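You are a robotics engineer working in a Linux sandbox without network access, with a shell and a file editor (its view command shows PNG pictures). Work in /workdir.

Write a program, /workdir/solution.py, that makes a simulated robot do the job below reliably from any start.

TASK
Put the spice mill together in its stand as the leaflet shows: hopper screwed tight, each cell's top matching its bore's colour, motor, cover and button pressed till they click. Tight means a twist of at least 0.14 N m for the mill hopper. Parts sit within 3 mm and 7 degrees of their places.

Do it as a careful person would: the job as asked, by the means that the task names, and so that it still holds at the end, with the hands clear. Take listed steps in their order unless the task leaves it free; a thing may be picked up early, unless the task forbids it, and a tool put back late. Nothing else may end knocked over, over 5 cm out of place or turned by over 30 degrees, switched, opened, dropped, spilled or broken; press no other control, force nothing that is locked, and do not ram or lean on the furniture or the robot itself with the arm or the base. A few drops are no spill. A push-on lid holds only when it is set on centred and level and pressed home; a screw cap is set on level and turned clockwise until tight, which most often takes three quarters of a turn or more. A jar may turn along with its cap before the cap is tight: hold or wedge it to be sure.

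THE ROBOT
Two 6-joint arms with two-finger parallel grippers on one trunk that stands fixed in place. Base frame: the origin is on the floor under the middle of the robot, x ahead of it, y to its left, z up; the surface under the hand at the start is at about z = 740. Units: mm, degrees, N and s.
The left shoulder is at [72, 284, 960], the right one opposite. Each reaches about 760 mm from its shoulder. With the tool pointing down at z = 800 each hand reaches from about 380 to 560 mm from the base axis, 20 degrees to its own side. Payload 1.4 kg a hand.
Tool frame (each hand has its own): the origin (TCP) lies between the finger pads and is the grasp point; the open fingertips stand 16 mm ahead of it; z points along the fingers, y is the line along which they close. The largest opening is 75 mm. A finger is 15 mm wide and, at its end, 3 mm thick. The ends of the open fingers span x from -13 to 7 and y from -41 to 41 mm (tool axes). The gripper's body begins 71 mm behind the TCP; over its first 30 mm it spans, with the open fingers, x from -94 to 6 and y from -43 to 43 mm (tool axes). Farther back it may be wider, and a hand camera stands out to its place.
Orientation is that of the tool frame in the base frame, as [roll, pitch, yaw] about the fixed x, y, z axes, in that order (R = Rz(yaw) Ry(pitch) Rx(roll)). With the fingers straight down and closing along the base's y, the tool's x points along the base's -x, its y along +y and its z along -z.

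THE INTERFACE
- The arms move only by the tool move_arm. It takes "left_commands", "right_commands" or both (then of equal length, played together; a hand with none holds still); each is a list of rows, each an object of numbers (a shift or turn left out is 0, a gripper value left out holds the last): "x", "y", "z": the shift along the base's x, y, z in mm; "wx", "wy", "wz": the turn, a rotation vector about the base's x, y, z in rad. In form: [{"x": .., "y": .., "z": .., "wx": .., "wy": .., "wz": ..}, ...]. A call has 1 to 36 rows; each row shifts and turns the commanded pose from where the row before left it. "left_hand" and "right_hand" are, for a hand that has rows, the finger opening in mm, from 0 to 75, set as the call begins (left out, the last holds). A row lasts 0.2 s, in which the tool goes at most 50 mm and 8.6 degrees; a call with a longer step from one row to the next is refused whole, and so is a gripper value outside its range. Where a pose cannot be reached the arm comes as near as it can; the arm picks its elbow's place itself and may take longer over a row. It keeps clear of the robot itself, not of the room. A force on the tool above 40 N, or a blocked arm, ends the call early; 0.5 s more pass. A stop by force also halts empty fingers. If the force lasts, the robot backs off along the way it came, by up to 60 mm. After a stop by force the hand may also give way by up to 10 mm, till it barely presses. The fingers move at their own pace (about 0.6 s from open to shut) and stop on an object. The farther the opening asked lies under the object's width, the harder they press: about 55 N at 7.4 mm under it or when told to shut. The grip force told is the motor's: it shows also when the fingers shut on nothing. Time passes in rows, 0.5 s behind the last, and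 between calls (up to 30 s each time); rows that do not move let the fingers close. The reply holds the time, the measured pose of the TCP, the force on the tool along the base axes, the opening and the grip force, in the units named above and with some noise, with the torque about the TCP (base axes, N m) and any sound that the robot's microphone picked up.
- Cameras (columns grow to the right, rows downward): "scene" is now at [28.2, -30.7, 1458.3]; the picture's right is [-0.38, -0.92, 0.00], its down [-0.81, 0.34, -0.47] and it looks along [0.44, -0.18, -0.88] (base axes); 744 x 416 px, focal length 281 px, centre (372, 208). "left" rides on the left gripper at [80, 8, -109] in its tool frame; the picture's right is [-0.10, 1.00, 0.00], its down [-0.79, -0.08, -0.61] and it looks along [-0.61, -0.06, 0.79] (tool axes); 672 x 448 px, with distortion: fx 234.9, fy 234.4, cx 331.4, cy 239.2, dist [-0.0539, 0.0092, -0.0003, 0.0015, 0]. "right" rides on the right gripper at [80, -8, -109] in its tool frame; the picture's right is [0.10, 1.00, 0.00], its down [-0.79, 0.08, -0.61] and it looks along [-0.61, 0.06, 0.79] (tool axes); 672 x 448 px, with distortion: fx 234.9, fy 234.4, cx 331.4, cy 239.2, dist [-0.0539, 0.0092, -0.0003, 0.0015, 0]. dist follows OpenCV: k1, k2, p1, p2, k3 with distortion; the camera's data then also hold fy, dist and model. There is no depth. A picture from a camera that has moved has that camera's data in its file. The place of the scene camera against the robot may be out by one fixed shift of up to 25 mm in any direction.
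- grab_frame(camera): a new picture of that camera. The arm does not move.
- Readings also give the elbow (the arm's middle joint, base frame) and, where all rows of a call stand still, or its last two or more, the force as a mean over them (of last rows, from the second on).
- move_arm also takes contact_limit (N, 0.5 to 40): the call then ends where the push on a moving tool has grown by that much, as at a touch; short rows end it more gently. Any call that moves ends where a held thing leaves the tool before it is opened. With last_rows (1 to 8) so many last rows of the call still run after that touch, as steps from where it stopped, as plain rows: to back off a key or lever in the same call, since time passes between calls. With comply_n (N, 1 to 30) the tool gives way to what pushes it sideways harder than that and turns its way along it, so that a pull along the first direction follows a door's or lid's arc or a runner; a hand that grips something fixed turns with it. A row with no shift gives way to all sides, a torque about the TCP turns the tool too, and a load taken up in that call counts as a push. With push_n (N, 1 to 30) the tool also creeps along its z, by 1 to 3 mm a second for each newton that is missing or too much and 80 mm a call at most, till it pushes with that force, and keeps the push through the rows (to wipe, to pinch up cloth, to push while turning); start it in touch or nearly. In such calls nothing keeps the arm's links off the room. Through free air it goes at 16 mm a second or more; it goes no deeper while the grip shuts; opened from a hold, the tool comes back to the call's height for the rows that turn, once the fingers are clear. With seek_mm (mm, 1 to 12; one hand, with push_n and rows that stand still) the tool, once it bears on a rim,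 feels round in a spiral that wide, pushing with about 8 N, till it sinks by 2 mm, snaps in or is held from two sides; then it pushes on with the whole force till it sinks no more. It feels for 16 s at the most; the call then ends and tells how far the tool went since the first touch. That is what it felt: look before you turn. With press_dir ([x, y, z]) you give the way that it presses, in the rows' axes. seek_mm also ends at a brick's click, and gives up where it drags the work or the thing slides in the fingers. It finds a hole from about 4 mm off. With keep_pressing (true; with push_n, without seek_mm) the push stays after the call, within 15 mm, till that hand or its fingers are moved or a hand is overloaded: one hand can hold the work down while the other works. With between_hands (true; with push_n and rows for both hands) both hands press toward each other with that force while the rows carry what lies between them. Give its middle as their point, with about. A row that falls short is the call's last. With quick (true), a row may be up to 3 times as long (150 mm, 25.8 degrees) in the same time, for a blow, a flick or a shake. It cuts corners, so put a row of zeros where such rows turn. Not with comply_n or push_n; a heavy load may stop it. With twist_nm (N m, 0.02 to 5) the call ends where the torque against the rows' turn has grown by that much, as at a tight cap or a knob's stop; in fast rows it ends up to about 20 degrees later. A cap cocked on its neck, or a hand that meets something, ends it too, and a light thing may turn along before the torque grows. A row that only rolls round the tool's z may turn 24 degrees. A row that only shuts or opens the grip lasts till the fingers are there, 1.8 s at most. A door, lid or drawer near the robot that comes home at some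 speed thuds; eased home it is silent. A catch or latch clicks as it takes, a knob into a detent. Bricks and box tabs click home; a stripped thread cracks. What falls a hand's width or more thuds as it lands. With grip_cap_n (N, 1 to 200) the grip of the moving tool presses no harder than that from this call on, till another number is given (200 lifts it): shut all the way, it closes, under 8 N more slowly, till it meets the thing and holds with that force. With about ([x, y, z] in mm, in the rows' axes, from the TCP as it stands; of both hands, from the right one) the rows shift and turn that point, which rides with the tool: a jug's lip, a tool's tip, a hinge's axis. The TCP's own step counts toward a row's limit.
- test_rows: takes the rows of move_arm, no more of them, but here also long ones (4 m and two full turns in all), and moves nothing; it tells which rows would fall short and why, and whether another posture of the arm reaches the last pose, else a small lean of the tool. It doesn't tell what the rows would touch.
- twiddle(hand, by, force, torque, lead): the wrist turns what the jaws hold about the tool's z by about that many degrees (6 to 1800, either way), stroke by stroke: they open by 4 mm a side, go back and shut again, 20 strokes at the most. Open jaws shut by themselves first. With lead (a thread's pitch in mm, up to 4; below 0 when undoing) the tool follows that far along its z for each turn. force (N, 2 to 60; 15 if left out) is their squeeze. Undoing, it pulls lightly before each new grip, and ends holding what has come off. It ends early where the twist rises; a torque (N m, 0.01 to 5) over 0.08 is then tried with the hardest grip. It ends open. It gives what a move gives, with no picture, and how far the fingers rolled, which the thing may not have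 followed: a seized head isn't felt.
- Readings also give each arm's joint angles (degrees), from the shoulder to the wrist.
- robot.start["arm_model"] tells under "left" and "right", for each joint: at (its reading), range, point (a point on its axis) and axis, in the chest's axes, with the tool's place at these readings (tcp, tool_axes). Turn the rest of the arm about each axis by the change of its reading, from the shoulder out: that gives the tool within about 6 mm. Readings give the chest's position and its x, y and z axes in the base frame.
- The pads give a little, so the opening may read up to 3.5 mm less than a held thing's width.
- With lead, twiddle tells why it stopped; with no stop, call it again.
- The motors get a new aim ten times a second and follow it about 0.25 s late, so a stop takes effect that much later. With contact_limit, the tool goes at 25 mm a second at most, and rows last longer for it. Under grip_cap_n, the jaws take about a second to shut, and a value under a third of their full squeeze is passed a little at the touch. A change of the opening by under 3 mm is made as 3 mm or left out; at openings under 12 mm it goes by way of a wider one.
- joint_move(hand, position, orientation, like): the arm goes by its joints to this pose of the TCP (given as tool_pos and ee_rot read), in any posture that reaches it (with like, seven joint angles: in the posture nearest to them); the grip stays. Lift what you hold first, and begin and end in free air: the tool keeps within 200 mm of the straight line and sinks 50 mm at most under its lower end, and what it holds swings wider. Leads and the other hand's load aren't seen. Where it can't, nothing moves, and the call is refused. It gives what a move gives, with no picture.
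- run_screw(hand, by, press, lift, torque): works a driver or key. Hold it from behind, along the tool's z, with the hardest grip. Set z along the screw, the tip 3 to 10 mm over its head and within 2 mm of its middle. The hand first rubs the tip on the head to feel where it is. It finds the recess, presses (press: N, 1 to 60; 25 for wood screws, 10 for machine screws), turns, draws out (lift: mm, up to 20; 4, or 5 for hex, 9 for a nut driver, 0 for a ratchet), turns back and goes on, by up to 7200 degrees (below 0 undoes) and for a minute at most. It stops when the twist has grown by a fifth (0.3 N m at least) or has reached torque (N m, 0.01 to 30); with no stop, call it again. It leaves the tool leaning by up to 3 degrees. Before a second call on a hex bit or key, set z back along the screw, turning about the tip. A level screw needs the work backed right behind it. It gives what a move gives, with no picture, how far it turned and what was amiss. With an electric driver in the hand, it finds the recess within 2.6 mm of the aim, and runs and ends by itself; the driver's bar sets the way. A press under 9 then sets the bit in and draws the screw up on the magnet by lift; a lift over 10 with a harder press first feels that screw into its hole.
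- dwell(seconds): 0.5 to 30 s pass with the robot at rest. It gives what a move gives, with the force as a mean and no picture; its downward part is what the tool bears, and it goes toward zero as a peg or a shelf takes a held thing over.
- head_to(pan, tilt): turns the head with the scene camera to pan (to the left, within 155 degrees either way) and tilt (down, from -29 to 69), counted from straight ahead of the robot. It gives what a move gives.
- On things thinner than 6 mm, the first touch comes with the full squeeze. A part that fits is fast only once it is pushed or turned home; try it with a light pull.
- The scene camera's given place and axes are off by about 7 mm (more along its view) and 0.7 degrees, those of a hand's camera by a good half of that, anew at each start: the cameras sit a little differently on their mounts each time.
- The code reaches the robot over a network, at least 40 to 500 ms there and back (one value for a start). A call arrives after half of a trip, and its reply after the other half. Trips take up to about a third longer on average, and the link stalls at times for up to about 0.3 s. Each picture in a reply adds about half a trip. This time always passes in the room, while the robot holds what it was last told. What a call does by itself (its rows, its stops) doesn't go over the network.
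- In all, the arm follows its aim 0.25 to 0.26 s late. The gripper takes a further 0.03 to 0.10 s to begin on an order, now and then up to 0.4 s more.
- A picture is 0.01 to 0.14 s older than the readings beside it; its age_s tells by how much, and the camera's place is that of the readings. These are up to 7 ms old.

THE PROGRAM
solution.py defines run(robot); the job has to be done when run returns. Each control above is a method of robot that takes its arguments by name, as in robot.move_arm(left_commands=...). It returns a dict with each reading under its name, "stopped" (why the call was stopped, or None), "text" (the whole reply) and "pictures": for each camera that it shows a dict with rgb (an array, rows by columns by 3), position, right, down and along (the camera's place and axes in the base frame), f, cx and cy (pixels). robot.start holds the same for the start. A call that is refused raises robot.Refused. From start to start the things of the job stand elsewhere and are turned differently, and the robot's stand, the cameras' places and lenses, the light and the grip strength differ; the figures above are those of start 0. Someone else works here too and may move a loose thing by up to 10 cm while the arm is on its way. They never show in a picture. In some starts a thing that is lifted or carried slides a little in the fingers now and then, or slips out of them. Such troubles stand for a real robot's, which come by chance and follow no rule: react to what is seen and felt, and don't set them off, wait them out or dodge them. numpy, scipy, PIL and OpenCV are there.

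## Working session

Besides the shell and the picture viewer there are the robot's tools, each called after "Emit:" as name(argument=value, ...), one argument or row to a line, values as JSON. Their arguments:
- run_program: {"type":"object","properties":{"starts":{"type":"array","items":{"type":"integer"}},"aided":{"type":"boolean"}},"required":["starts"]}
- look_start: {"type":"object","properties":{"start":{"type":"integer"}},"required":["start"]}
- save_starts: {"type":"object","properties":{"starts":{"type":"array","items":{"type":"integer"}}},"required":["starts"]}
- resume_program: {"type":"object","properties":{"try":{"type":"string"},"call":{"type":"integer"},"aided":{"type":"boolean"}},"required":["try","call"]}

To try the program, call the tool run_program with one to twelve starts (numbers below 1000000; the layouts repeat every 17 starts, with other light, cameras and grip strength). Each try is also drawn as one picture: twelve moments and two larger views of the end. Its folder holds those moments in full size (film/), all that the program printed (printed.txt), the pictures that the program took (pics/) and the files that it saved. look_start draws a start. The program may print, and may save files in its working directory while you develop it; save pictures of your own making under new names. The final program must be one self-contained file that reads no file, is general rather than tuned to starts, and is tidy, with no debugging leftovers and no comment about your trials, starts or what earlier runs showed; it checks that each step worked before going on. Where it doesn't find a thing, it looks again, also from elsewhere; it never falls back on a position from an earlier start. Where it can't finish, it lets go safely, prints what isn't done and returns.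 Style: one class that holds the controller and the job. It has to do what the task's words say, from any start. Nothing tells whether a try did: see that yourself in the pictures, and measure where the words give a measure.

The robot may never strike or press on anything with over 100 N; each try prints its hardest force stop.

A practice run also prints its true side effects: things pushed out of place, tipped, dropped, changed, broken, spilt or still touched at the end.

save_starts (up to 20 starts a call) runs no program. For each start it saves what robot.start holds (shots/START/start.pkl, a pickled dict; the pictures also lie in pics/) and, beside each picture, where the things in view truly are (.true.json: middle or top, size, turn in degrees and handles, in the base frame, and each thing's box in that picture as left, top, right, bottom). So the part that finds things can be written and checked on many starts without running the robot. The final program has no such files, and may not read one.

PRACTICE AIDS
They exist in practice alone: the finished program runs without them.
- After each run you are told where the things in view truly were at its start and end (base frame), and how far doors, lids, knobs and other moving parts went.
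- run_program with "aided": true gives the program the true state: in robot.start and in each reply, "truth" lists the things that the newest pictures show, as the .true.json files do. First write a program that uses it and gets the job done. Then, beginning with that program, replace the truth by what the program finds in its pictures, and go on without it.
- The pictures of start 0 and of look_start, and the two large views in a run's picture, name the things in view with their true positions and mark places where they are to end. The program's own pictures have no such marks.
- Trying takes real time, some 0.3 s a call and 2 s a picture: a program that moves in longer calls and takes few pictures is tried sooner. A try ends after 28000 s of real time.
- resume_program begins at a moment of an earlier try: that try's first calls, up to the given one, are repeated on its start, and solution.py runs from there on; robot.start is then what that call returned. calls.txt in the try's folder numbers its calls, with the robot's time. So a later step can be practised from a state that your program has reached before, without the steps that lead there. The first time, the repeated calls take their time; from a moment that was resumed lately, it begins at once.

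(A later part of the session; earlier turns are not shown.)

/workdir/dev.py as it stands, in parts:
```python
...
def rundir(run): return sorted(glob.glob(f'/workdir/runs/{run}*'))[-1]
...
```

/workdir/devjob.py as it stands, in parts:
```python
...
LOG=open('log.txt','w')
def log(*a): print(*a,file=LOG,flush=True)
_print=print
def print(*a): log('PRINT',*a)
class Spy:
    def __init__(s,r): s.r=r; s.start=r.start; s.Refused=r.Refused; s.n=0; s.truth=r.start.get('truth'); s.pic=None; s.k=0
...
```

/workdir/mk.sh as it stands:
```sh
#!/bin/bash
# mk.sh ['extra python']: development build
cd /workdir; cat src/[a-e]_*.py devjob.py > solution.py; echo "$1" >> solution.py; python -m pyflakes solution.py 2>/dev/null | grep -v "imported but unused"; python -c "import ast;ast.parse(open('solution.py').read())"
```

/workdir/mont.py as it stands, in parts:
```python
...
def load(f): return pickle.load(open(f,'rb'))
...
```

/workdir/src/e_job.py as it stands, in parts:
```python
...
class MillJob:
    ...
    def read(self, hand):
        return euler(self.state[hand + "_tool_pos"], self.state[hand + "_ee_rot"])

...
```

```bash
cd /workdir && sed -n 1,400p src/e_job.py
```

```text
# ---------------------------------------------------------------- the job

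STEPS = ("stand", "foot", "cone", "hopper", "motor", "cell0", "cell1", "cell2", "cell3", "cover", "button")
# Heights of a part's lower end over the table: where it ends, where it is let go, and where it enters.
SEAT = {"stand": 0, "foot": 8, "cone": 20, "hopper": 44, "motor": 77, "cell": 105, "cover": 88, "button": 162}
LET_GO = {**SEAT, "hopper": 49, "motor": 78, "cell": 125, "cover": 89}
MOUTH = {"foot": 22, "cone": 52, "hopper": 52, "motor": 85, "cell": 135, "cover": 135, "button": 170}
PLAY = {"foot": 1.2, "cone": 1.2, "hopper": 0.7, "motor": 0.7, "cell": 0.45, "cover": 0.7, "button": 0.6}
BENEATH = {"foot": ["stand"], "cone": ["foot", "stand"], "hopper": ["foot", "cone"], "motor": ["hopper", "foot"],
           "cell": ["motor"], "cover": ["motor"], "button": ["cover"]}
CLICKS = ("motor", "cover", "button")
TIGHT = 0.22                                    # N m, with a margin over the twist that is asked
MATCH = 0.35                                    # the least share of a part's edges that has to be seen
DETOUR = 8                                      # the cost of setting a part aside and taking it anew

OTHER = {"left": "right", "right": "left"}
PARK = {hand: MIRROR[hand] @ pointing((130, -540, 1020), -75) @ MIRROR[hand] for hand in HANDS}
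STILL = {"x": 0.0}
DRIFT = np.diag([0] * 6 + [1.5, 1.5, 1.5, 0.3, 0.3, 0.3]) ** 2     # change of an arm's error over 100 mm
SEEN, SURVEYED = np.array([3, 3, 0.5, 0.3, 0.3, 3]), np.array([10, 10, 0.5, 0.3, 0.3, 10])


def end_up(name):
    """Whether a part ends with its top up (1) or down (-1)."""
    return -1 if name in ("cell2", "cell3") else 1


def bearing(hand, point):
    return heading(point - apply(MIRROR[hand], SHOULDER))


class MillJob:
    """Builds the mill. A step that goes wrong raises RuntimeError and is tried again from what is then seen."""

    def __init__(self, robot):
        self.robot, self.state = robot, robot.start
        self.random = np.random.default_rng(0)
        self.error = {hand: np.zeros(12) for hand in HANDS}
        self.doubt = {hand: np.diag([0.5, 0.8, 0.8, 2, 1.3, 2, 4, 4, 5, 0.5, 0.5, 0.5]) ** 2 for hand in HANDS}
        self.last_look = {hand: self.read(hand) for hand in HANDS}
        self.load = dict.fromkeys(HANDS)
        self.told, self.mount = {}, {}
        for hand in HANDS:
            picture = robot.start["pictures"][hand]
            self.told[hand] = inv(self.read(hand)) @ camera_pose(picture)
            self.mount[hand] = calibrate(make_view(picture, self.told[hand]), self.gap(hand))[0]
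        self.things, self.unsure, self.built, self.clicked = {}, {}, [], False
        self.lost, self.upset, self.refuted = dict.fromkeys(STEPS), set(), []
        self.scene_shift, self.sightings, self.fixes, self.scene = np.zeros(3), {}, [], None
        self.space, self.room = GRID[..., 2] - TABLE - 140, None

    # ------------------------------------------------------------ readings

    def read(self, hand):
        return euler(self.state[hand + "_tool_pos"], self.state[hand + "_ee_rot"])

    def gap(self, hand):
        return self.state[hand + "_finger_gap"]

    def actual(self, hand, reading=None):
        """Where the tool truly is at a reading, as far as the pictures have told."""
        reading = self.read(hand) if reading is None else reading
        return moved(reading, error_map(hand, reading) @ self.error[hand])

    def reading(self, hand, tool):
        """What the arm has to read for the tool to be truly at a pose."""
        rough = moved(tool, -error_map(hand, tool) @ self.error[hand])
        return moved(tool, -error_map(hand, rough) @ self.error[hand])

    def held(self, hand):
        return self.actual(hand) @ self.load[hand][1]

    # ------------------------------------------------------------ moving

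    def play(self, hand, readings, rest=0, **options):
        """Lead the arm through these readings; tells why it was stopped, if it was."""
        steps = [offset(one, other) for one, other in zip([self.read(hand), *readings], readings)]
        rows = [dict(zip(("x", "y", "z", "wx", "wy", "wz"), np.r_[step[:3], np.radians(step[3:])].tolist()))
                for step in steps] + [STILL] * rest
        for first in range(0, len(rows), 36):
            self.state = self.robot.move_arm(**{hand + "_commands": rows[first:first + 36]}, **options)
            self.clicked |= "snap" in (self.state.get("heard") or "")
            stopped = self.state["stopped"]
            if self.load[hand]:
                name = self.load[hand][0]
                if "left the tool" in (stopped or "") or self.gap(hand) < WIDTH[kind(name)] - 4.5:
                    self.lost[name], self.load[hand] = middle(name, self.held(hand)), None
                    self.upset.add(kind(name))
                    raise RuntimeError(f"the {kind(name)} slipped out of the fingers")
            if stopped:
                return stopped
        return None

    def straight(self, hand, start, goal, pace):
        """Readings on the straight way between two, pace mm apart at most."""
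        step = offset(start, goal)
        bend = abs(joints_for(hand, goal) - joints_for(hand, start)).max()
        count = int(max(norm(step[:3]) / pace, norm(step[3:]) / 5, bend / 4)) + 1
        return [moved(start, step * share / count) for share in range(1, count + 1)]

    def line(self, hand, *tools, pace=15.0, rest=0, **options):
        """Move the tool straight to one pose after another."""
        corners = [self.read(hand)] + [self.reading(hand, tool) for tool in tools]
        readings = [pose for ends in zip(corners, corners[1:]) for pose in self.straight(hand, *ends, pace)]
        return self.play(hand, readings, rest, **options)

    def grip(self, hand, opening):
        self.play(hand, [], 1, **{hand + "_hand": float(opening)})

    def lower(self, hand, depth, force=4.0):
        """Go straight down till a touch, by depth at most; tells how far the tool went."""
        start = self.read(hand)
        self.play(hand, self.straight(hand, start, shift(z=-depth) @ start, 1.5), 1, contact_limit=force)
        return start[2, 3] - self.read(hand)[2, 3]

    def clearance(self, hand, joints, carried, skip=()):
        """The least distance of an arm and the balls it carries from everything else, for a stack of joints."""
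        centres, radii = arm_balls(hand, joints, carried)
        foreign = ndimage.map_coordinates(self.space, np.moveaxis(centres - GRID[0, 0, 0], -1, 0) / 10, order=1,
                                          mode="nearest")
        plate = np.maximum(centres[..., 2] - 900, centres[..., 0] - 140)
        room = np.minimum(centres[..., 2] - TABLE + 2, np.minimum(foreign, plate))
        for name, pose in self.things.items():
            if name not in skip:
                room = np.minimum(room, distance_to(name, pose, centres))
        other = OTHER[hand]
        spots, sizes = arm_balls(other, joints_for(other, self.actual(other))[None],
                                 hand_balls(self.gap(other), self.load[other]))
        box = centres.min((0, 1)) - 150, centres.max((0, 1)) + 150
        for spot, size in zip(spots[0], sizes):
            if (box[0] < spot).all() and (spot < box[1]).all():
                room = np.minimum(room, norm(centres - spot, axis=-1) - size - 10)
        return (room - radii).min(1)

    def travel(self, hand, tool, rest=0, **options):
        """Take the arm through free air to a pose."""
        ends = joints_for(hand, np.array([self.actual(hand), tool]))
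        carried = hand_balls(self.gap(hand), self.load[hand])
        tight = self.clearance(hand, ends, carried) - 2
        if tight[1] < -2:
            raise RuntimeError(f"no room for the {hand} arm")

        def fill(corners, degrees):
            return np.vstack([np.linspace(one, other, int(abs(other - one).max() / degrees) + 2)[1:]
                              for one, other in zip(corners, corners[1:])])

        def margin(corners):
            path = fill(corners, 2.5)
            away = abs(path[:, None] - ends).max(2)
            return (self.clearance(hand, path, carried) - np.minimum((tight + 0.7 * away).min(1), 30)).min()

        routes = [ends]
        for _ in range(400):
            shares = np.sort(self.random.uniform(-0.1, 1.1, self.random.integers(1, 3)))[:, None]
            raised = self.random.normal([0, -1, 0.4, 0.3, 0, 0], [0.4, 0.6, 0.8, 0.8, 0.5, 0.5], (len(shares), 6))
            via = ends[0] + shares * (ends[1] - ends[0]) + raised * self.random.uniform(5, 40)
            routes.append([ends[0], *np.clip(via, LOWEST + 15, HIGHEST - 15), ends[1]])
        routes.sort(key=lambda corners: norm(np.diff(corners, axis=0), axis=1).sum())
        route = next((corners for corners in routes if margin(corners) >= 0), None)
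        if route is None:
            raise RuntimeError(f"no free way for the {hand} arm")
        path = fill(route, 0.5)
        poses, readings, last = self.reading(hand, tool_at(hand, path)), [self.read(hand)], ends[0]
        for joints, pose in zip(path[:-1], poses):
            step = offset(readings[-1], pose)
            if norm(step[:3]) > 32 or norm(step[3:]) > 6.5 or abs(joints - last).max() > 5.5:
                readings.append(pose)
                last = joints
        if self.play(hand, readings[1:] + [poses[-1]], rest, **options):
            raise RuntimeError(f"the {hand} arm was stopped on its way")

    def park(self, hand):
        if norm(self.read(hand)[:3, 3] - PARK[hand][:3, 3]) > 50:
            self.travel(hand, PARK[hand], **({} if self.load[hand] else {hand + "_hand": 75.0}))

    # ------------------------------------------------------------ looking over the table

    def stack(self):
        """The parts that stand together, the stand first."""
        return self.built or ["stand"]

    def detect(self, view, difference, names, doubt):
        """Search a view for loose parts and for the stack; gives the pixels that those found cover."""
        covered = np.zeros(view.blind.shape, bool)
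        for part in sorted(LIKENESS, key=lambda part: part != "stand"):
            wanted = [name for name in names if kind(name) == part]
            if not wanted:
                continue
            group, poses = [(part, np.eye(4))], attitudes(part, part in self.upset)
            if part == "stand" and self.built:
                group = [(kind(name), inv(self.things[part]) @ self.things[name]) for name in self.built]
                poses = attitudes("motor" if "motor" in self.built else part)
            for score, pose in search(view, difference, group, poses):
                centre = middle(part, pose)
                if not wanted or score < LIKENESS[part] or any(
                        what == part and norm(centre - where) < 25 for what, where in self.refuted):
                    continue
                name = wanted.pop(0)
                for member, (_, place) in zip(self.stack() if part == "stand" else [name], group):
                    self.things[member], self.unsure[member] = pose @ place, doubt
                    covered |= silhouette(view, member, pose @ place, 3)
                    difference[silhouette(view, member, pose @ place, 1)] = 0
                self.lost.pop(name, None)
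                self.sightings.pop(name, None)
                if not view.lens.any():
                    self.sightings[name] = view.eye - self.scene_shift, unit(centre - view.eye), centre
        return covered

    def survey(self):
        """With the arms out of the way, find the parts on the table and chart what else stands there."""
        for hand in HANDS:
            self.park(hand)
        picture = self.robot.grab_frame(camera="scene")["pictures"]["scene"]
        view = make_view(picture, frame(self.scene_shift) @ camera_pose(picture))
        difference, bare = contrast(view)
        carried = [load[0] for load in self.load.values() if load]
        names = [name for name in STEPS if name not in self.stack()[1:] + carried
                 and (name not in self.things or middle(name, self.things[name])[2] < TABLE + 42)]
        for name in names:
            if kind(name) == "cell" and name in self.things:
                self.lost[name] = middle(name, self.things.pop(name))
        self.scene = picture, difference.copy(), bare | self.detect(view, difference, names, SURVEYED)
        self.redraw()

    def redraw(self):
        picture, difference, free = self.scene
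        view = make_view(picture, frame(self.scene_shift) @ camera_pose(picture))
        self.space, self.room = chart(view, difference, free)

    def correct_scene(self, name):
        """Use a part that a hand has just measured to learn where the scene camera truly is."""
        eye, ray, _ = self.sightings.pop(name)
        self.fixes.append((np.eye(3) - np.outer(ray, ray), middle(name, self.things[name]) - eye))
        for _ in range(3):
            weights = [1 / (1 + (norm(across @ (way - self.scene_shift)) / 12) ** 2) for across, way in self.fixes]
            self.scene_shift = np.linalg.solve(
                0.01 * np.eye(3) + sum(weight * across for weight, (across, _) in zip(weights, self.fixes)),
                sum(weight * across @ way for weight, (across, way) in zip(weights, self.fixes)))
        for other, (eye, ray, centre) in self.sightings.items():
            start = eye + self.scene_shift
            way = start + ray * (centre[2] - start[2]) / ray[2] - centre
            self.sightings[other] = eye, ray, centre + way
            for member in self.stack() if other == "stand" else [other]:
                self.things[member] = frame(way) @ self.things[member]
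        self.redraw()

    def find(self, name):
        """Look for a part that is not where it was: from the head, then with the hands from several places."""
        last = self.lost[name]
        if self.scene is None or last is not None:
            self.survey()
        stations = [(hand, MIRROR[hand] @ shift(*SHOULDER[:2]) @ turn(z=yaw) @ pointing((340, 0, 990), 0, 5)
                     @ MIRROR[hand]) for yaw in (25, 55, -10, -40) for hand in HANDS]
        if last is not None:
            stations.sort(key=lambda station: norm(apply(station[1], [-100, 0, 240]) - last))
        for hand, tool in stations:
            if name not in self.lost:
                return
            self.park(OTHER[hand])
            self.travel(hand, tool, 4)
            view = self.view(hand)
            self.refuted = [(what, where) for what, where in self.refuted if what != kind(name)]
            small = halved(view)
            difference = contrast(small)[0]
            for other, pose in self.things.items():
                if other not in self.lost and other not in self.built and sees(small, middle(other, pose)):
                    difference[silhouette(small, other, pose, 1)] = 0
            self.detect(small, difference, [name], SURVEYED)
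            if name not in self.lost:
                try:
                    self.expect(hand, view, self.stack() if name == "stand" else [name])
                except RuntimeError:
                    continue
        if name in self.lost:
            self.upset.add(kind(name))
            self.lost[name] = np.array([450.0, 0, TABLE])
            raise RuntimeError(f"the {kind(name)} is nowhere to be seen")

    # ------------------------------------------------------------ measuring with a hand's camera

    def view(self, hand):
        picture = self.robot.grab_frame(camera=hand)["pictures"][hand]
        reading = camera_pose(picture) @ inv(self.told[hand])
        gone = offset(self.last_look[hand], reading)
        self.doubt[hand] = self.doubt[hand] + DRIFT * min(0.15 + norm(gone[:3]) / 100 + norm(gone[3:]) / 30, 2)
        self.last_look[hand] = reading
        view = make_view(picture, self.actual(hand, reading) @ self.mount[hand])
        for which, tool, margin in ((hand, self.actual(hand, reading), 2), (OTHER[hand], self.actual(OTHER[hand]), 5)):
            for corners in (finger(self.gap(which), -1), finger(self.gap(which), 1), PALM):
                if which == hand or sees(view, apply(tool, corners)).any():
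                    hide(view, apply(tool, corners), margin)
        return view

    def bodies(self, but=()):
        """All parts that could hide something in a view."""
        poses = {**self.things, **{load[0]: self.held(hand) for hand, load in self.load.items() if load}}
        return [(kind(name), pose) for name, pose in poses.items() if name not in but]

    def locate(self, hand, view, names):
        """Find parts that stand together; corrects both their place and the arm's error. Gives the match."""
        guess = self.things[names[0]]
        group = [(kind(name), inv(guess) @ self.things[name]) for name in names]
        pivot = np.mean([middle(name, self.things[name]) for name in names], 0)
        lever = np.eye(6)
        lever[:3, 3:] = np.radians(np.cross(pivot - self.last_look[hand][:3, 3], np.eye(3)))
        effect = -lever @ error_map(hand, self.last_look[hand])
        spread = effect @ self.doubt[hand] @ effect.T + np.diag(self.unsure[names[0]]) ** 2
        guesses = [guess]
        if self.unsure[names[0]][5] > 5 and lying(guess) and not on_rest(names[0], guess):
            guesses.append(moved(guess, np.array([0.0, 0, 0, 0, 0, 180]), pivot))
        fits = [(*fit(view, group, start, spread, self.bodies(names)), start) for start in guesses]
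        pose, match, left, start = max(fits, key=lambda result: result[1])
        if match < MATCH:
            return match
        local = frame(apply(inv(start), pivot))
        gain = self.doubt[hand] @ effect.T @ inv(spread)
        self.error[hand] = self.error[hand] + gain @ offset(start @ local, pose @ local)
        self.doubt[hand] = self.doubt[hand] - gain @ (spread - left) @ gain.T
        camera = self.actual(hand, self.last_look[hand]) @ self.mount[hand]
        change = camera @ inv(view.pose) @ pose @ inv(guess)
        together = self.built if names[0] in self.built else names
        for name in together:
            self.things[name], self.unsure[name] = change @ self.things[name], SEEN
        view.pose, view.eye = camera, camera[:3, 3]
        if together[0] in self.sightings:
            self.correct_scene(together[0])
        return match

    def expect(self, hand, view, names):
        """Locate parts, and count them as lost if they are not about where they were."""
        if self.locate(hand, view, names) >= MATCH:
            return
        if self.unsure[names[0]][0] < SURVEYED[0]:
            self.unsure[names[0]] = SURVEYED
            if self.locate(hand, view, names) >= MATCH:
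                return
        name = "stand" if names[0] in self.built else names[0]
        self.lost[name] = middle(name, self.things[name])
        if self.sightings.pop(name, None):
            self.refuted.append((kind(name), self.lost[name]))
        if name not in self.built:
            del self.things[name]
        raise RuntimeError(f"the {kind(name)} is not where it was")

    def check_load(self, hand, view):
        """Measure how the held part sits in the fingers."""
        name, place = self.load[hand]
        tool = view.pose @ inv(self.mount[hand])
        axes = np.kron(np.eye(2), tool[:3, :3])
        fits = [fit(view, [(kind(name), np.eye(4))], tool @ place, axes @ np.diag(doubt) ** 2 @ axes.T,
                    self.bodies([name])) for doubt in ([1.5, 0.7, 1.5, 0.5, 0.5, 0.5], [5, 0.7, 5, 1, 5, 1])]
        pose, match, _ = fits[int(fits[1][1] > fits[0][1] + 0.1)]
        if match >= MATCH:
            self.load[hand] = name, inv(tool) @ pose
        return match

    def compare(self, hand, watcher):
        """Measure the held part against its seat, from the hand that holds it and from the side."""
        name = self.load[hand][0]
        beneath = BENEATH[kind(name)]
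        before = self.things[beneath[0]]
        guess, weights, sums = self.held(hand), np.zeros((6, 6)), np.zeros(6)
        for eye in [watcher] * bool(watcher) + [hand]:
            view = self.view(eye)
            if eye == hand:
                self.expect(hand, view, beneath)
            elif self.locate(eye, view, beneath) < MATCH:
                continue
            change = self.things[beneath[0]] @ inv(before)
            start = self.held(hand) if eye == hand else change @ guess
            spread = np.diag([2, 2, 2, 1, 1, 1] if eye == hand else [3, 3, 3, 2, 2, 2]) ** 2.0
            pose, match, _ = fit(view, [(kind(name), np.eye(4))], start, spread, self.bodies([name]))
            if match >= MATCH:
                pose, ray = inv(change) @ pose, unit(lower_end(name, pose) - view.eye)
                weight = np.diag([1, 1, 1, 0.05, 0.05, 0.05]) + np.kron(np.diag([-0.99, 1]), np.outer(ray, ray))
                weights += weight
                sums += weight @ np.r_[lower_end(name, pose) - lower_end(name, guess), swing(guess[:3, 2], pose[:3, 2])]
        step = np.linalg.solve(weights + np.diag([0.01] * 3 + [0.2] * 3), sums)
        pose = self.things[beneath[0]] @ inv(before) @ moved(guess, step, lower_end(name, guess))
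        self.load[hand] = name, inv(self.actual(hand)) @ pose

    # ------------------------------------------------------------ choosing poses

    def seat(self, name, height):
        """The pose of a part on the axis of its seat, with its lower end at a height over the table."""
        under = BENEATH[kind(name)][0]
        across = BORES[int(name[-1])] if kind(name) == "cell" else (0, 0)
        pose = self.things[under] @ shift(*across, height - SEAT[under])
        return pose if end_up(name) > 0 else pose @ shift(z=HEIGHT["cell"]) @ turn(x=180)

    def top(self):
        """The height of the stack over the table."""
        return max(SEAT[kind(name)] + HEIGHT[kind(name)] for name in self.built)

    def strain(self, hand, tools, gap, skip=(), lifts=(), wanted=12):
        """What speaks against each tool pose and the lifted ones; infinite where it can't be taken."""
        cost = (joints_for(hand, tools)[:, 5] / 150) ** 2
        worst, stages = np.zeros(len(tools)), [tools, *lifts]
```

```bash
cd /workdir && sed -n 400,800p src/e_job.py
```

```text
        worst, stages = np.zeros(len(tools)), [tools, *lifts]
        for poses in stages:
            joints = joints_for(hand, self.reading(hand, poses))
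            spare = np.minimum(joints - LOWEST, HIGHEST - joints).min(1)
            extra = (np.maximum(15 - spare, 0) / 8) ** 2 + (np.maximum(55 - joints[:, 2], 0) / 20) ** 2
            worst = np.maximum(worst, np.where(spare > 3, extra, np.inf))
        cost += worst
        worst = np.zeros(len(tools))
        for poses in stages:
            left = np.isfinite(cost + worst)
            if left.any():
                room = self.clearance(hand, joints_for(hand, poses[left]), hand_balls(gap), skip)
                extra = np.where(room > 0.5, (np.maximum(wanted - room, 0) / 8) ** 2, np.inf)
                worst[left] = np.maximum(worst[left], extra)
        return cost + worst

    def placings(self, hand, name, place, target):
        """Tool poses that put a part, held as place, on a target in any turn about the vertical, and their costs."""
        centre = frame(middle(name, target))
        tools = np.array([centre @ turn(z=yaw) @ inv(centre) @ target @ inv(place) for yaw in range(0, 360, 10)])
        pitch = np.degrees(np.arctan2(-tools[0, 2, 0], -tools[0, 2, 2]))
        if not -8 < pitch < 76:
            return tools, np.full(len(tools), np.inf)
        rise = 40 if name == "stand" else self.top() + 25 - LET_GO[kind(name)]
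        cost = self.strain(hand, tools, WIDTH[kind(name)] + 6, [name], [shift(z=rise) @ tools])
        return tools, cost + ((pitch - 40) / 35) ** 2

    def plan(self, name, target, hands=HANDS):
        """The hand and grasp by which a part is best taken to a target."""
        pose = self.things[name]
        skip = [other for other in self.things
                if other == name or on_rest(name, pose) and on_rest(other, self.things[other])]
        tools, costs = grasps(name, pose, end_up(name))
        costs += self.random.uniform(0, 0.3, len(costs))
        options = []
        for hand in hands:
            cost = costs + self.strain(hand, tools, OPENING[kind(name)], skip, [backed(tools, 70)])
            options += [(cost[index], hand, index) for index in np.flatnonzero(np.isfinite(cost))]
        best, least = None, np.inf
        for cost, hand, index in sorted(options)[:80]:
            if cost < least:
                cost += min(self.placings(hand, name, inv(tools[index]) @ pose, target)[1].min(), DETOUR)
                if cost < least:
                    best, least = (hand, tools[index]), cost
        if not best:
            raise RuntimeError(f"no grasp for the {kind(name)}")
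        return best

    def free_spots(self, skip=()):
        """Points on the table before the robot, and the room round each."""
        spots, room = GRID[14:46:2, ::2, 0].reshape(-1, 3), self.room[14:46:2, ::2].ravel()
        for name, pose in self.things.items():
            if name not in skip:
                room = np.minimum(room, distance_to(name, pose, spots + [0, 0, 10]))
        return spots, room

    def work_place(self):
        """Where both arms work best on the stand: its pose there, or None if it is well where it is."""
        spots, room = self.free_spots(["stand"])
        near, far = np.sort([norm(spots - apply(MIRROR[hand], SHOULDER), axis=1) ** 2 - (SHOULDER[2] - TABLE) ** 2
                             for hand in HANDS], 0) ** 0.5
        cost = ((near - 360) / 30) ** 2 + (np.maximum(far - 430, 0) / 60) ** 2 + (np.maximum(130 - room, 0) / 35) ** 2
        cost += (np.maximum(310 - spots[:, 0], 0) / 25) ** 2 + 100 * (room < 68)
        if cost[norm(spots - self.things["stand"][:3, 3], axis=1).argmin()] < cost.min() + 1.5:
            return None
        return frame(spots[cost.argmin()])

    def watch(self, hand, point, across=None):
        """Bring a hand's camera close to a point, if need be square to a direction; tells whether there is room."""
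        ways = np.array([(yaw, pitch, distance) for yaw in range(0, 360, 10) for pitch in (10, 20, 30, 40, 50)
                         for distance in (70, 90, 120, 160)])
        tools = np.array([pointing(point, yaw, pitch) @ frame(distance * unit(self.mount[hand][:3, 3]))
                          for yaw, pitch, distance in ways])
        cost = self.strain(hand, tools, 75, wanted=32) + ((ways[:, 1] - 32) / 20) ** 2 + ways[:, 2] / 35
        if across is not None:
            cost += 8 * np.cos(np.radians(ways[:, 0] - heading(across))) ** 2
        for index in np.argsort(cost)[:20]:
            eye = apply(tools[index], self.mount[hand][:3, 3])
            loose = [(kind(name), pose) for name, pose in self.things.items() if name not in self.stack()]
            if np.isfinite(cost[index]) and cast(loose, eye, unit(point - eye)[None])[0][0] > norm(point - eye):
                self.travel(hand, tools[index], 3, **{hand + "_hand": 75.0})
                return True
        return False

    # ------------------------------------------------------------ handling

    def take(self, name, target):
        """Pick a part up, if possible so that it can go on to the target; gives the hand."""
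        part = kind(name)
        hand, tool = self.plan(name, target)
        self.park(OTHER[hand])
        self.travel(hand, backed(tool, 70), 3, **{hand + "_hand": 75.0})
        self.expect(hand, self.view(hand), [name])
        better = self.plan(name, target, [hand])[1]
        if norm(offset(tool, better)[3:]) > 15 or norm(offset(tool, better)[:3]) > 15:
            self.travel(hand, backed(better, 70))
        place = inv(better) @ self.things[name]
        self.line(hand, backed(better, 40), rest=3, **{hand + "_hand": float(OPENING[part])})
        self.expect(hand, self.view(hand), [name])
        tool = self.things[name] @ inv(place)
        self.line(hand, backed(tool, 22), rest=1)
        self.line(hand, tool, pace=5, rest=1, contact_limit=12)
        miss = offset(self.actual(hand), tool)[:3]
        if norm(miss) < 6 and norm(miss[:2]) > 1.5:
            self.line(hand, frame(miss * [1, 1, 0]) @ self.actual(hand), rest=1)
        if norm(miss) < 6:
            self.grip(hand, 0)
        if norm(miss) >= 6 or abs(self.gap(hand) + 1 - WIDTH[part]) > 2.5:
            self.grip(hand, OPENING[part])
            self.line(hand, backed(tool, 70))
            self.unsure[name] = SURVEYED
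            raise RuntimeError(f"the fingers did not close on the {part}")
        self.load[hand] = name, squeezed(name, inv(self.actual(hand)) @ self.things.pop(name))
        rise = 15 if tool[2, 3] < TABLE + 62 or not self.built else self.top() + 10 - LET_GO[part]
        self.line(hand, shift(z=rise) @ self.actual(hand), pace=6)
        self.line(hand, backed(self.actual(hand), 45), rest=3)
        self.check_load(hand, self.view(hand))
        return hand

    def let_go(self, hand, pose=None):
        """Open the fingers and draw back from the part, which stays at a pose or where it is held."""
        name = self.load[hand][0]
        self.things[name], self.load[hand] = self.held(hand) if pose is None else pose, None
        self.unsure[name] = np.array([5, 5, 0.5, 0.3, 0.3, 5])
        self.grip(hand, min(WIDTH[kind(name)] + (8 if kind(name) == "cell" else 18), 75))
        self.line(hand, backed(self.actual(hand), 20), pace=6)
        self.line(hand, backed(self.actual(hand), 50), rest=3, **{hand + "_hand": 75.0})

    def set_down(self, hand, tool):
        """Put the held part on the table, where the tool is at a pose."""
        name = self.load[hand][0]
        self.travel(hand, shift(z=40) @ tool)
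        self.line(hand, shift(z=8) @ tool, rest=1)
        for _ in range(3):
            self.lower(hand, self.actual(hand)[2, 3] - tool[2, 3] + 7)
            if self.actual(hand)[2, 3] < tool[2, 3] + 4:
                break
        pose = tool @ self.load[hand][1]
        self.let_go(hand, shift(*(middle(name, self.held(hand)) - middle(name, pose))[:2]) @ pose)

    def set_aside(self, hand):
        """Put the held part on a free spot from which it can be taken to its seat."""
        name, place = self.load[hand]
        part, sign = kind(name), end_up(name)
        upright = np.degrees(np.arctan2(-place[0, 2] * sign, -place[2, 2] * sign))
        spots, room = self.free_spots()
        roomy = room > max(HEIGHT[part] / 2, RADIUS[part]) + 20
        best, least = None, np.inf
        for tilt, penalty in ((0, 10 * (part == "cell")), (90, 1), (-90, 1), (180, 20)):
            pitch = (upright + tilt + 180) % 360 - 180
            if not -48 < pitch < 62 or not roomy.any():
                continue
            tool = pointing((0, 0, 0), 0, pitch)
            depth = apply(tool @ place, rims(name))[:, 2].min()
            tool = shift(*-middle(name, tool @ place)[:2], -depth) @ tool
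            chosen = self.random.choice(np.flatnonzero(roomy), 1500)
            moves = np.array([frame(spots[index]) @ turn(z=self.random.uniform(0, 360)) for index in chosen])
            usable = slack(hand, moves @ tool) > 10
            chosen, moves = chosen[usable], moves[usable]
            cost = penalty + (np.maximum(90 - room[chosen], 0) / 40) ** 2
            cost += norm(moves[:, :2, 3] - self.actual(hand)[:2, 3], axis=1) / 300
            cost += self.strain(hand, moves @ tool, OPENING[part], lifts=[shift(z=45) @ moves @ tool])
            if abs(tilt) == 90 and len(cost):
                pose = shift(z=TABLE) @ tool @ place
                again = grasp(name, pose, grip_height(name, sign), heading(sign * pose[:3, 2]), -30)
                again = moves @ shift(z=-TABLE) @ again
                cost += np.minimum(np.min([self.strain(taker, again, OPENING[part], lifts=[backed(again, 70)])
                                           + 0.5 * (taker != hand) for taker in HANDS], 0), 20)
            if len(cost) and cost.min() < least:
                best, least = moves[cost.argmin()] @ tool, cost.min()
        if best is None:
            raise RuntimeError(f"no place to set the {part} down")
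        self.set_down(hand, best)

    def fetch(self, name, target):
        """Get a part into a hand so that it can go to a target; gives the hand and its pose there."""
        for _ in range(4):
            if name in self.lost:
                self.find(name)
            hand = next((hand for hand, load in self.load.items() if load), None) or self.take(name, target)
            self.park(OTHER[hand])
            tools, costs = self.placings(hand, name, self.load[hand][1], target)
            if costs.min() < DETOUR + 3:
                return hand, tools[costs.argmin()]
            self.set_aside(hand)
        raise RuntimeError(f"the {kind(name)} can't be held as it has to be")

    def aligned(self, hand, pose):
        """The tool pose nearest to the present one that brings the held part to a pose, in any spin."""
        name, held = self.load[hand][0], self.held(hand)
        end = lower_end(name, held)
        return moved(self.actual(hand), np.r_[lower_end(name, pose) - end, swing(held[:3, 2], pose[:3, 2])], end)

    def hover(self, hand, height):
        """Bring the held part over its seat, always by the same way so that the joints' friction repeats."""
        name = self.load[hand][0]
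        tool = self.aligned(hand, self.seat(name, height))
        now, level = self.actual(hand), tool[2, 3] + max(self.top() + 5 - height, 0) + 6
        aside = shift(*turn(z=bearing(hand, tool[:3, 3]))[:2, 1] * 5, level - tool[2, 3] + 4) @ tool
        self.line(hand, shift(z=max(level - now[2, 3], 0)) @ now, aside, shift(z=level - tool[2, 3]) @ tool, tool,
                  pace=5, rest=2)

    def insert(self, name):
        """Set a part on its seat."""
        part = kind(name)
        hand, tool = self.fetch(name, self.seat(name, LET_GO[part]))
        self.travel(hand, shift(z=self.top() + 25 - LET_GO[part]) @ tool, 3)
        view = self.view(hand)
        self.expect(hand, view, BENEATH[part])
        self.check_load(hand, view)
        height = max(self.top(), MOUTH[part]) + 6
        self.hover(hand, height)
        mouth = lower_end(name, self.seat(name, MOUTH[part]))
        watcher = OTHER[hand] if self.watch(OTHER[hand], mouth, self.actual(hand)[:3, 1] @ turn(z=90)[:3, :3]) else None
        for attempt in range(12):
            self.compare(hand, watcher)
            miss = apply(inv(self.things[BENEATH[part][0]]), [lower_end(name, self.held(hand)), mouth * 0])[0]
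            miss -= apply(inv(self.things[BENEATH[part][0]]), lower_end(name, self.seat(name, MOUTH[part])))
            tilt = angle(self.held(hand)[:3, 2], self.seat(name, 0)[:3, 2])
            if miss[2] < 9 and norm(miss[:2]) < PLAY[part] + 0.05 * attempt and tilt < 2.5:
                needed, self.clicked = MOUTH[part] + miss[2] - LET_GO[part], False
                if self.sink(hand, needed, 0 if part == "cell" else 4) > needed - min(3, (needed - miss[2]) / 2):
                    break
            if norm(miss[:2]) < 2.5:
                height = MOUTH[part] + 3
            self.hover(hand, height)
        else:
            self.hover(hand, self.top() + 25)
            raise RuntimeError(f"the {part} does not go into its seat")
        nominal = self.seat(name, SEAT[part] if part == "cell" else LET_GO[part])
        if part == "motor":
            nominal = nominal @ turn(z=heading((inv(nominal) @ self.held(hand))[:3, 0]))
        self.let_go(hand, nominal)
        self.built.append(name)
        self.check_seat(hand, name)

    def sink(self, hand, depth, beyond):
        """Lower the held part by a depth, and on till a touch by up to beyond; tells how far it went."""
        gone = 0
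        for _ in range(4):
            step = self.lower(hand, depth + beyond - gone)
            gone += step
            if gone > depth - 2 or step < 1.5:
                break
        return gone

    def standing_out(self, hand, name):
        """Look at a part on the stack: how far it stands above its place, or None if it is not seen in line."""
        view = self.view(hand)
        self.expect(hand, view, [other for other in self.built if other != name])
        guess = self.things[name]
        pose, match, _ = fit(view, [(kind(name), np.eye(4))], guess, np.diag([0.7, 0.7, 5, 1.5, 1.5, 3]) ** 2,
                             self.bodies([name]))
        if match < MATCH or angle(pose[:3, 2], guess[:3, 2]) > 4:
            return None
        return lower_end(name, pose)[2] - lower_end(name, self.seat(name, SEAT[kind(name)]))[2]

    def check_seat(self, hand, name):
        """Make sure that a part that was let go sits in its seat."""
        proud = self.standing_out(hand, name)
        print(name, proud)

    # ------------------------------------------------------------ fastening

    def overhead(self, poses, gap):
        """The hand, and the one of its poses over the stack, with the least strain; the other hand is parked."""
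        costs = {hand: self.strain(hand, poses(hand), gap, self.built, [shift(z=30) @ poses(hand)]) for hand in HANDS}
        return costs

    def press(self, name):
        """Press a part down with the fingertips, harder and harder till it clicks."""
        part = kind(name)
        for hand in HANDS:
            if norm(self.read(hand)[:2, 3] - self.things["stand"][:2, 3]) < 250:
                self.park(hand)

        def poses(hand):
            spot = lower_end(name, self.things[name]) + [0, 0, BULK[part]]
            return np.array([pointing(spot, bearing(hand, spot), pitch) @ shift(z=-16) for pitch in range(2, 23, 4)])

        costs = {hand: self.strain(hand, poses(hand), 0, self.built, [shift(z=25) @ poses(hand)]) + np.arange(6) ** 2 / 3
                 for hand in HANDS}
        hand = min(HANDS, key=lambda hand: costs[hand].min())
        choice = costs[hand].argmin()
        self.travel(hand, shift(z=25) @ poses(hand)[choice], 3)
        self.expect(hand, self.view(hand), self.built)
        self.line(hand, shift(z=14) @ poses(hand)[choice], rest=2, **{hand + "_hand": 22.0 if part == "cover" else 0.0})
        self.line(hand, shift(z=5) @ poses(hand)[choice], rest=1)
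        self.lower(hand, 12)
        for push in (6, 12, 18, 24, 30):
            if not self.clicked:
                self.play(hand, [], 5, push_n=push, press_dir=[0, 0, -1])
        self.play(hand, [], 3, push_n=1, press_dir=[0, 0, -1])
        self.line(hand, shift(z=40) @ self.actual(hand), pace=6)
        self.grip(hand, 75)
        if not self.clicked:
            raise RuntimeError(f"the {part} did not click")
        self.things[name] = shift(z=SEAT[part] - LET_GO[part]) @ self.things[name]

    def screw(self):
        """Turn the hopper clockwise, pressing it down so that the foot stays, till the twist tells it is tight."""
        for hand in HANDS:
            self.park(hand)

        def at(hand, yaw, height=76):
            spot = self.things["foot"][:3, 3] + [0, 0, height - SEAT["foot"]]
            return pointing(spot, bearing(hand, spot) + yaw)

        hand = min(HANDS, key=lambda hand: self.strain(
            hand, np.array([at(hand, yaw) for yaw in (-90, -45, 0, 45, 90)]), 75, self.built).max())
        self.travel(hand, at(hand, 0, 130), 3)
        self.expect(hand, self.view(hand), ["stand", "foot"])
        self.line(hand, at(hand, 90, 125), at(hand, 90, 100), rest=1)
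        tight = False
        for stroke in range(9):
            self.line(hand, at(hand, 90), pace=6, rest=1)
            self.line(hand, at(hand, 90), rest=1)
            self.grip(hand, 0)
            start = self.read(hand)
            turns = [self.reading(hand, at(hand, 90 - 7.5 * row)) for row in range(25)]
            turns = [frame(start[:3, 3] - turns[0][:3, 3]) @ pose for pose in turns[1:]]
            stopped = self.play(hand, turns, push_n=12 if stroke < 5 else 18, twist_nm=TIGHT)
            tight = "torque grew" in (stopped or "")
            if tight:
                self.play(hand, [self.read(hand) @ turn(z=2 * row) for row in range(1, 6)], 3, push_n=16)
            self.play(hand, [], 4, push_n=1)
            self.grip(hand, 72)
            if tight:
                break
        self.line(hand, shift(z=55) @ self.actual(hand), rest=1)
        if not tight:
            raise RuntimeError("the hopper does not come tight")
        self.things["hopper"] = self.seat("hopper", SEAT["hopper"])
        self.watch(hand, middle("hopper", self.things["hopper"]))
        self.check_seat(hand, "hopper")

    # ------------------------------------------------------------ the steps

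    def place_stand(self):
        """Bring the stand to where both arms can work on it, and have each arm's camera measure it."""
        if "stand" in self.lost:
            self.find("stand")
        if not any(self.load.values()):
            if not self.fixes:
                self.unsure["stand"] = SURVEYED * [2.2, 2.2, 1, 1, 1, 1]
            hand = min(HANDS, key=lambda hand: norm(self.things["stand"] @ [0, 0, 0, 1] - MIRROR[hand] @ [*SHOULDER, 1]))
            self.study(hand)
        target = self.work_place() if "stand" in self.things else self.target
        if target is not None:
            self.target = target
            hand, tool = self.fetch("stand", target)
            self.set_down(hand, self.level(hand, tool))
            self.expect(hand, self.view(hand), ["stand"])
            self.park(hand)
        for hand in HANDS:
            self.study(hand)
        self.built.append("stand")

    def level(self, hand, tool):
        return tool

    def study(self, hand):
        """Measure the stand with a hand's camera."""
        self.park(OTHER[hand])
        if self.watch(hand, middle("stand", self.things["stand"]) + [0, 0, 25]):
            self.expect(hand, self.view(hand), ["stand"])

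    def do(self, name):
        if name == "stand":
            return self.place_stand()
        if "stand" in self.lost:
            self.find("stand")
        if name not in self.built:
            self.insert(name)
        if name == "hopper":
            self.screw()
        elif name in CLICKS and not self.clicked:
            self.press(name)

    def run(self):
        for index, name in enumerate(STEPS):
            for _ in range(8):
                try:
                    self.do(name)
                    break
                except (RuntimeError, self.robot.Refused) as trouble:
                    print(f"{name}: {trouble}")
            else:
                print("Not done:", ", ".join(STEPS[index:]))
                break
        for hand in HANDS:
            self.park(hand)
```

```bash
cd /workdir && cat dev.py mont.py; ls runs | tail -5; ls start0/pics
```

```text
import pickle,glob,sys,time,json,os
for _f in sorted(glob.glob('/workdir/src/*.py')): exec(compile(open(_f).read(),_f,'exec'))
from mont import mont,load
np.set_printoptions(precision=2,suppress=True,linewidth=200)
NAMES={'mill stand':'stand','mill foot':'foot','grinding cone':'cone','mill hopper':'hopper','motor unit':'motor','battery cell':'cell','mill cover':'cover','mill button':'button'}
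def true_pose(t):
    n=NAMES[t['name']]; c=np.array(t['centre'])
    if 45<t['tilt']<135:
        a=t['yaw']+(90 if n=='cell' else 180); return frame(c)@turn(z=a)@turn(y=90)@shift(z=-HEIGHT[n]/2)
    return frame(c)@turn(z=t['yaw']+(45 if n=='motor' else 0))@turn(y=180*(t['tilt']>90))@shift(z=-HEIGHT[n]/2)
def rundir(run): return sorted(glob.glob(f'/workdir/runs/{run}*'))[-1]
def pview(run,k):
    d=load(rundir(run)+'/p%03d.pkl'%k); v=make_view(d['pic'],d['pose']); v.blind=np.unpackbits(d['blind']).reshape(v.blind.shape); return v,d
def zoom(v,bodies,point,k=8,size=(600,600),others=(),dots=True,gamma=.8):
    c=project(v,np.array(point,float)); w,h=size
    M=np.array([[k,0,w/2-k*c[0]],[0,k,h/2-k*c[1]]]); a=cv2.warpAffine(np.clip(255*(np.maximum(v.rgb[:,:,::-1],0)/255.)**gamma,0,255).astype(np.uint8),M,size,flags=cv2.INTER_CUBIC)
    if dots and bodies:
        P,U,N,S=visible_edges(v,bodies,others)
        for u,s in zip(U,S): cv2.circle(a,tuple(((M@np.r_[u,1])*16).astype(int).tolist()),18,(0,255,255) if s.any() else (255,255,0),-1,cv2.LINE_AA,4)
    return a[::-1,::-1].copy() if v.lens.any() else a
import sys,pickle,glob,cv2,numpy as np
def load(f): return pickle.load(open(f,'rb'))
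def mont(ims,cols,out):
    h=max(i.shape[0] for i in ims);w=max(i.shape[1] for i in ims)
    ims=[np.pad(i,((0,h-i.shape[0]),(0,w-i.shape[1]),(0,0))) for i in ims]
    while len(ims)%cols: ims.append(np.zeros_like(ims[0]))
    cv2.imwrite(out,np.vstack([np.hstack(ims[i:i+cols]) for i in range(0,len(ims),cols)]))
def proj(p,X):
    X=np.asarray(X,float)-p['position']; x=X@p['right']/(X@p['along']); y=X@p['down']/(X@p['along'])
    if 'dist' in p:
        k1,k2,p1,p2,k3=p['dist']; r=x*x+y*y; g=1+k1*r+k2*r*r
        x,y=x*g+2*p1*x*y+p2*(r+2*x*x),y*g+p1*(r+2*y*y)+2*p2*x*y
    return np.stack([p['cx']+p['f']*x,p['cy']+p.get('fy',p['f'])*y],-1)
def overlay(p):
    im=p['rgb'][:,:,::-1].copy()
    for t in p['truth']:
        for z in t['foot_top_z']:
            a=np.linspace(0,2*np.pi,60); r=t['size'][0]/2
            if t['tilt'] or t['size'][0]!=t['size'][1]: continue
            X=np.c_[t['centre'][0]+r*np.cos(a),t['centre'][1]+r*np.sin(a),z+0*a]
            if ((X-p['position'])@p['along']).min()<20: continue
            cv2.polylines(im,[(proj(p,X)*16).astype(np.int32)],True,(0,255,255),1,cv2.LINE_AA,4)
    return im[::-1,::-1]
025_start10
026_start10
027_start10
028_start10
030_start10
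000_left.json
000_left.png
000_right.json
000_right.png
000_scene.json
000_scene.png
```

```bash
cd /workdir && python - <<'E'
s=open('devjob.py').read()
s=s.replace("def log(*a): print(*a,file=LOG,flush=True)\n_print=print\n","_print=print\ndef log(*a): _print(*a,file=LOG,flush=True)\n")
open('devjob.py','w').write(s)
s=open('dev.py').read()
s=s.replace("d=load(rundir(run)+'/p%03d.pkl'%k); v=","d=load(rundir(run)+'/p%03d.pkl'%k); d['pic']['rgb']=cv2.imdecode(d['pic']['rgb'],1); v=")
open('dev.py','w').write(s)
E
./mk.sh "UNTIL='cell1'"
```

```text
(no output)
```

Emit:
run_program(
  starts=[10],
  aided=true,
)

```text
start 10: the program ran to its end; ended at 656 s after 287 calls; force stops 0; side effects: none; picture: runs/031_start10/film.png
truly, at the start (base frame, mm): mill stand middle [470.0, 41.0, 751.0], turned 109.0 degrees; mill foot middle [566.0, 154.0, 762.0], turned -81.0 degrees; grinding cone middle [678.0, 6.0, 773.0], turned -16.0 degrees; battery cell middle [446.0, -65.0, 755.0], turned -85.0 degrees; battery cell middle [449.0, -98.0, 755.0], turned -85.0 degrees; battery cell middle [452.0, -132.0, 755.0], turned -85.0 degrees; battery cell middle [454.0, -166.0, 755.0], turned -85.0 degrees; mill hopper middle [569.0, -117.0, 760.0], turned 89.0 degrees; motor unit middle [608.0, 11.0, 769.0], turned 109.0 degrees; mill cover middle [595.0, -222.0, 765.0], turned -119.0 degrees; mill button middle [344.0, -121.0, 747.0], turned 76.0 degrees; drive spindle middle [450.0, -483.0, 777.0], turned -90.0 degrees; food pusher middle [450.0, -619.0, 767.0], turned -90.0 degrees; paddle knob middle [450.0, -550.0, 748.0], turned 180.0 degrees; whipping paddle middle [480.0, -385.0, 769.0], turned -75.0 degrees; processor base middle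 [575.0, -571.0, 807.0], turned -90.0 degrees
truly, at the end (base frame, mm): mill stand middle [321.0, 52.0, 751.0], turned 91.0 degrees; mill foot middle [321.0, 53.0, 770.0], turned -118.0 degrees; grinding cone middle [322.0, 52.0, 793.0], turned -48.0 degrees; battery cell middle [311.0, 59.0, 870.0], turned -36.0 degrees; battery cell middle [449.0, -99.0, 755.0], turned -85.0 degrees; mill hopper middle [321.0, 53.0, 804.0], turned -107.0 degrees; motor unit middle [321.0, 53.0, 846.0], turned 106.0 degrees; mill cover middle [595.0, -222.0, 765.0], turned -119.0 degrees; mill button middle [344.0, -121.0, 747.0], turned 76.0 degrees; cell rest middle [450.0, -116.0, 747.0], turned -85.0 degrees
built 6
```

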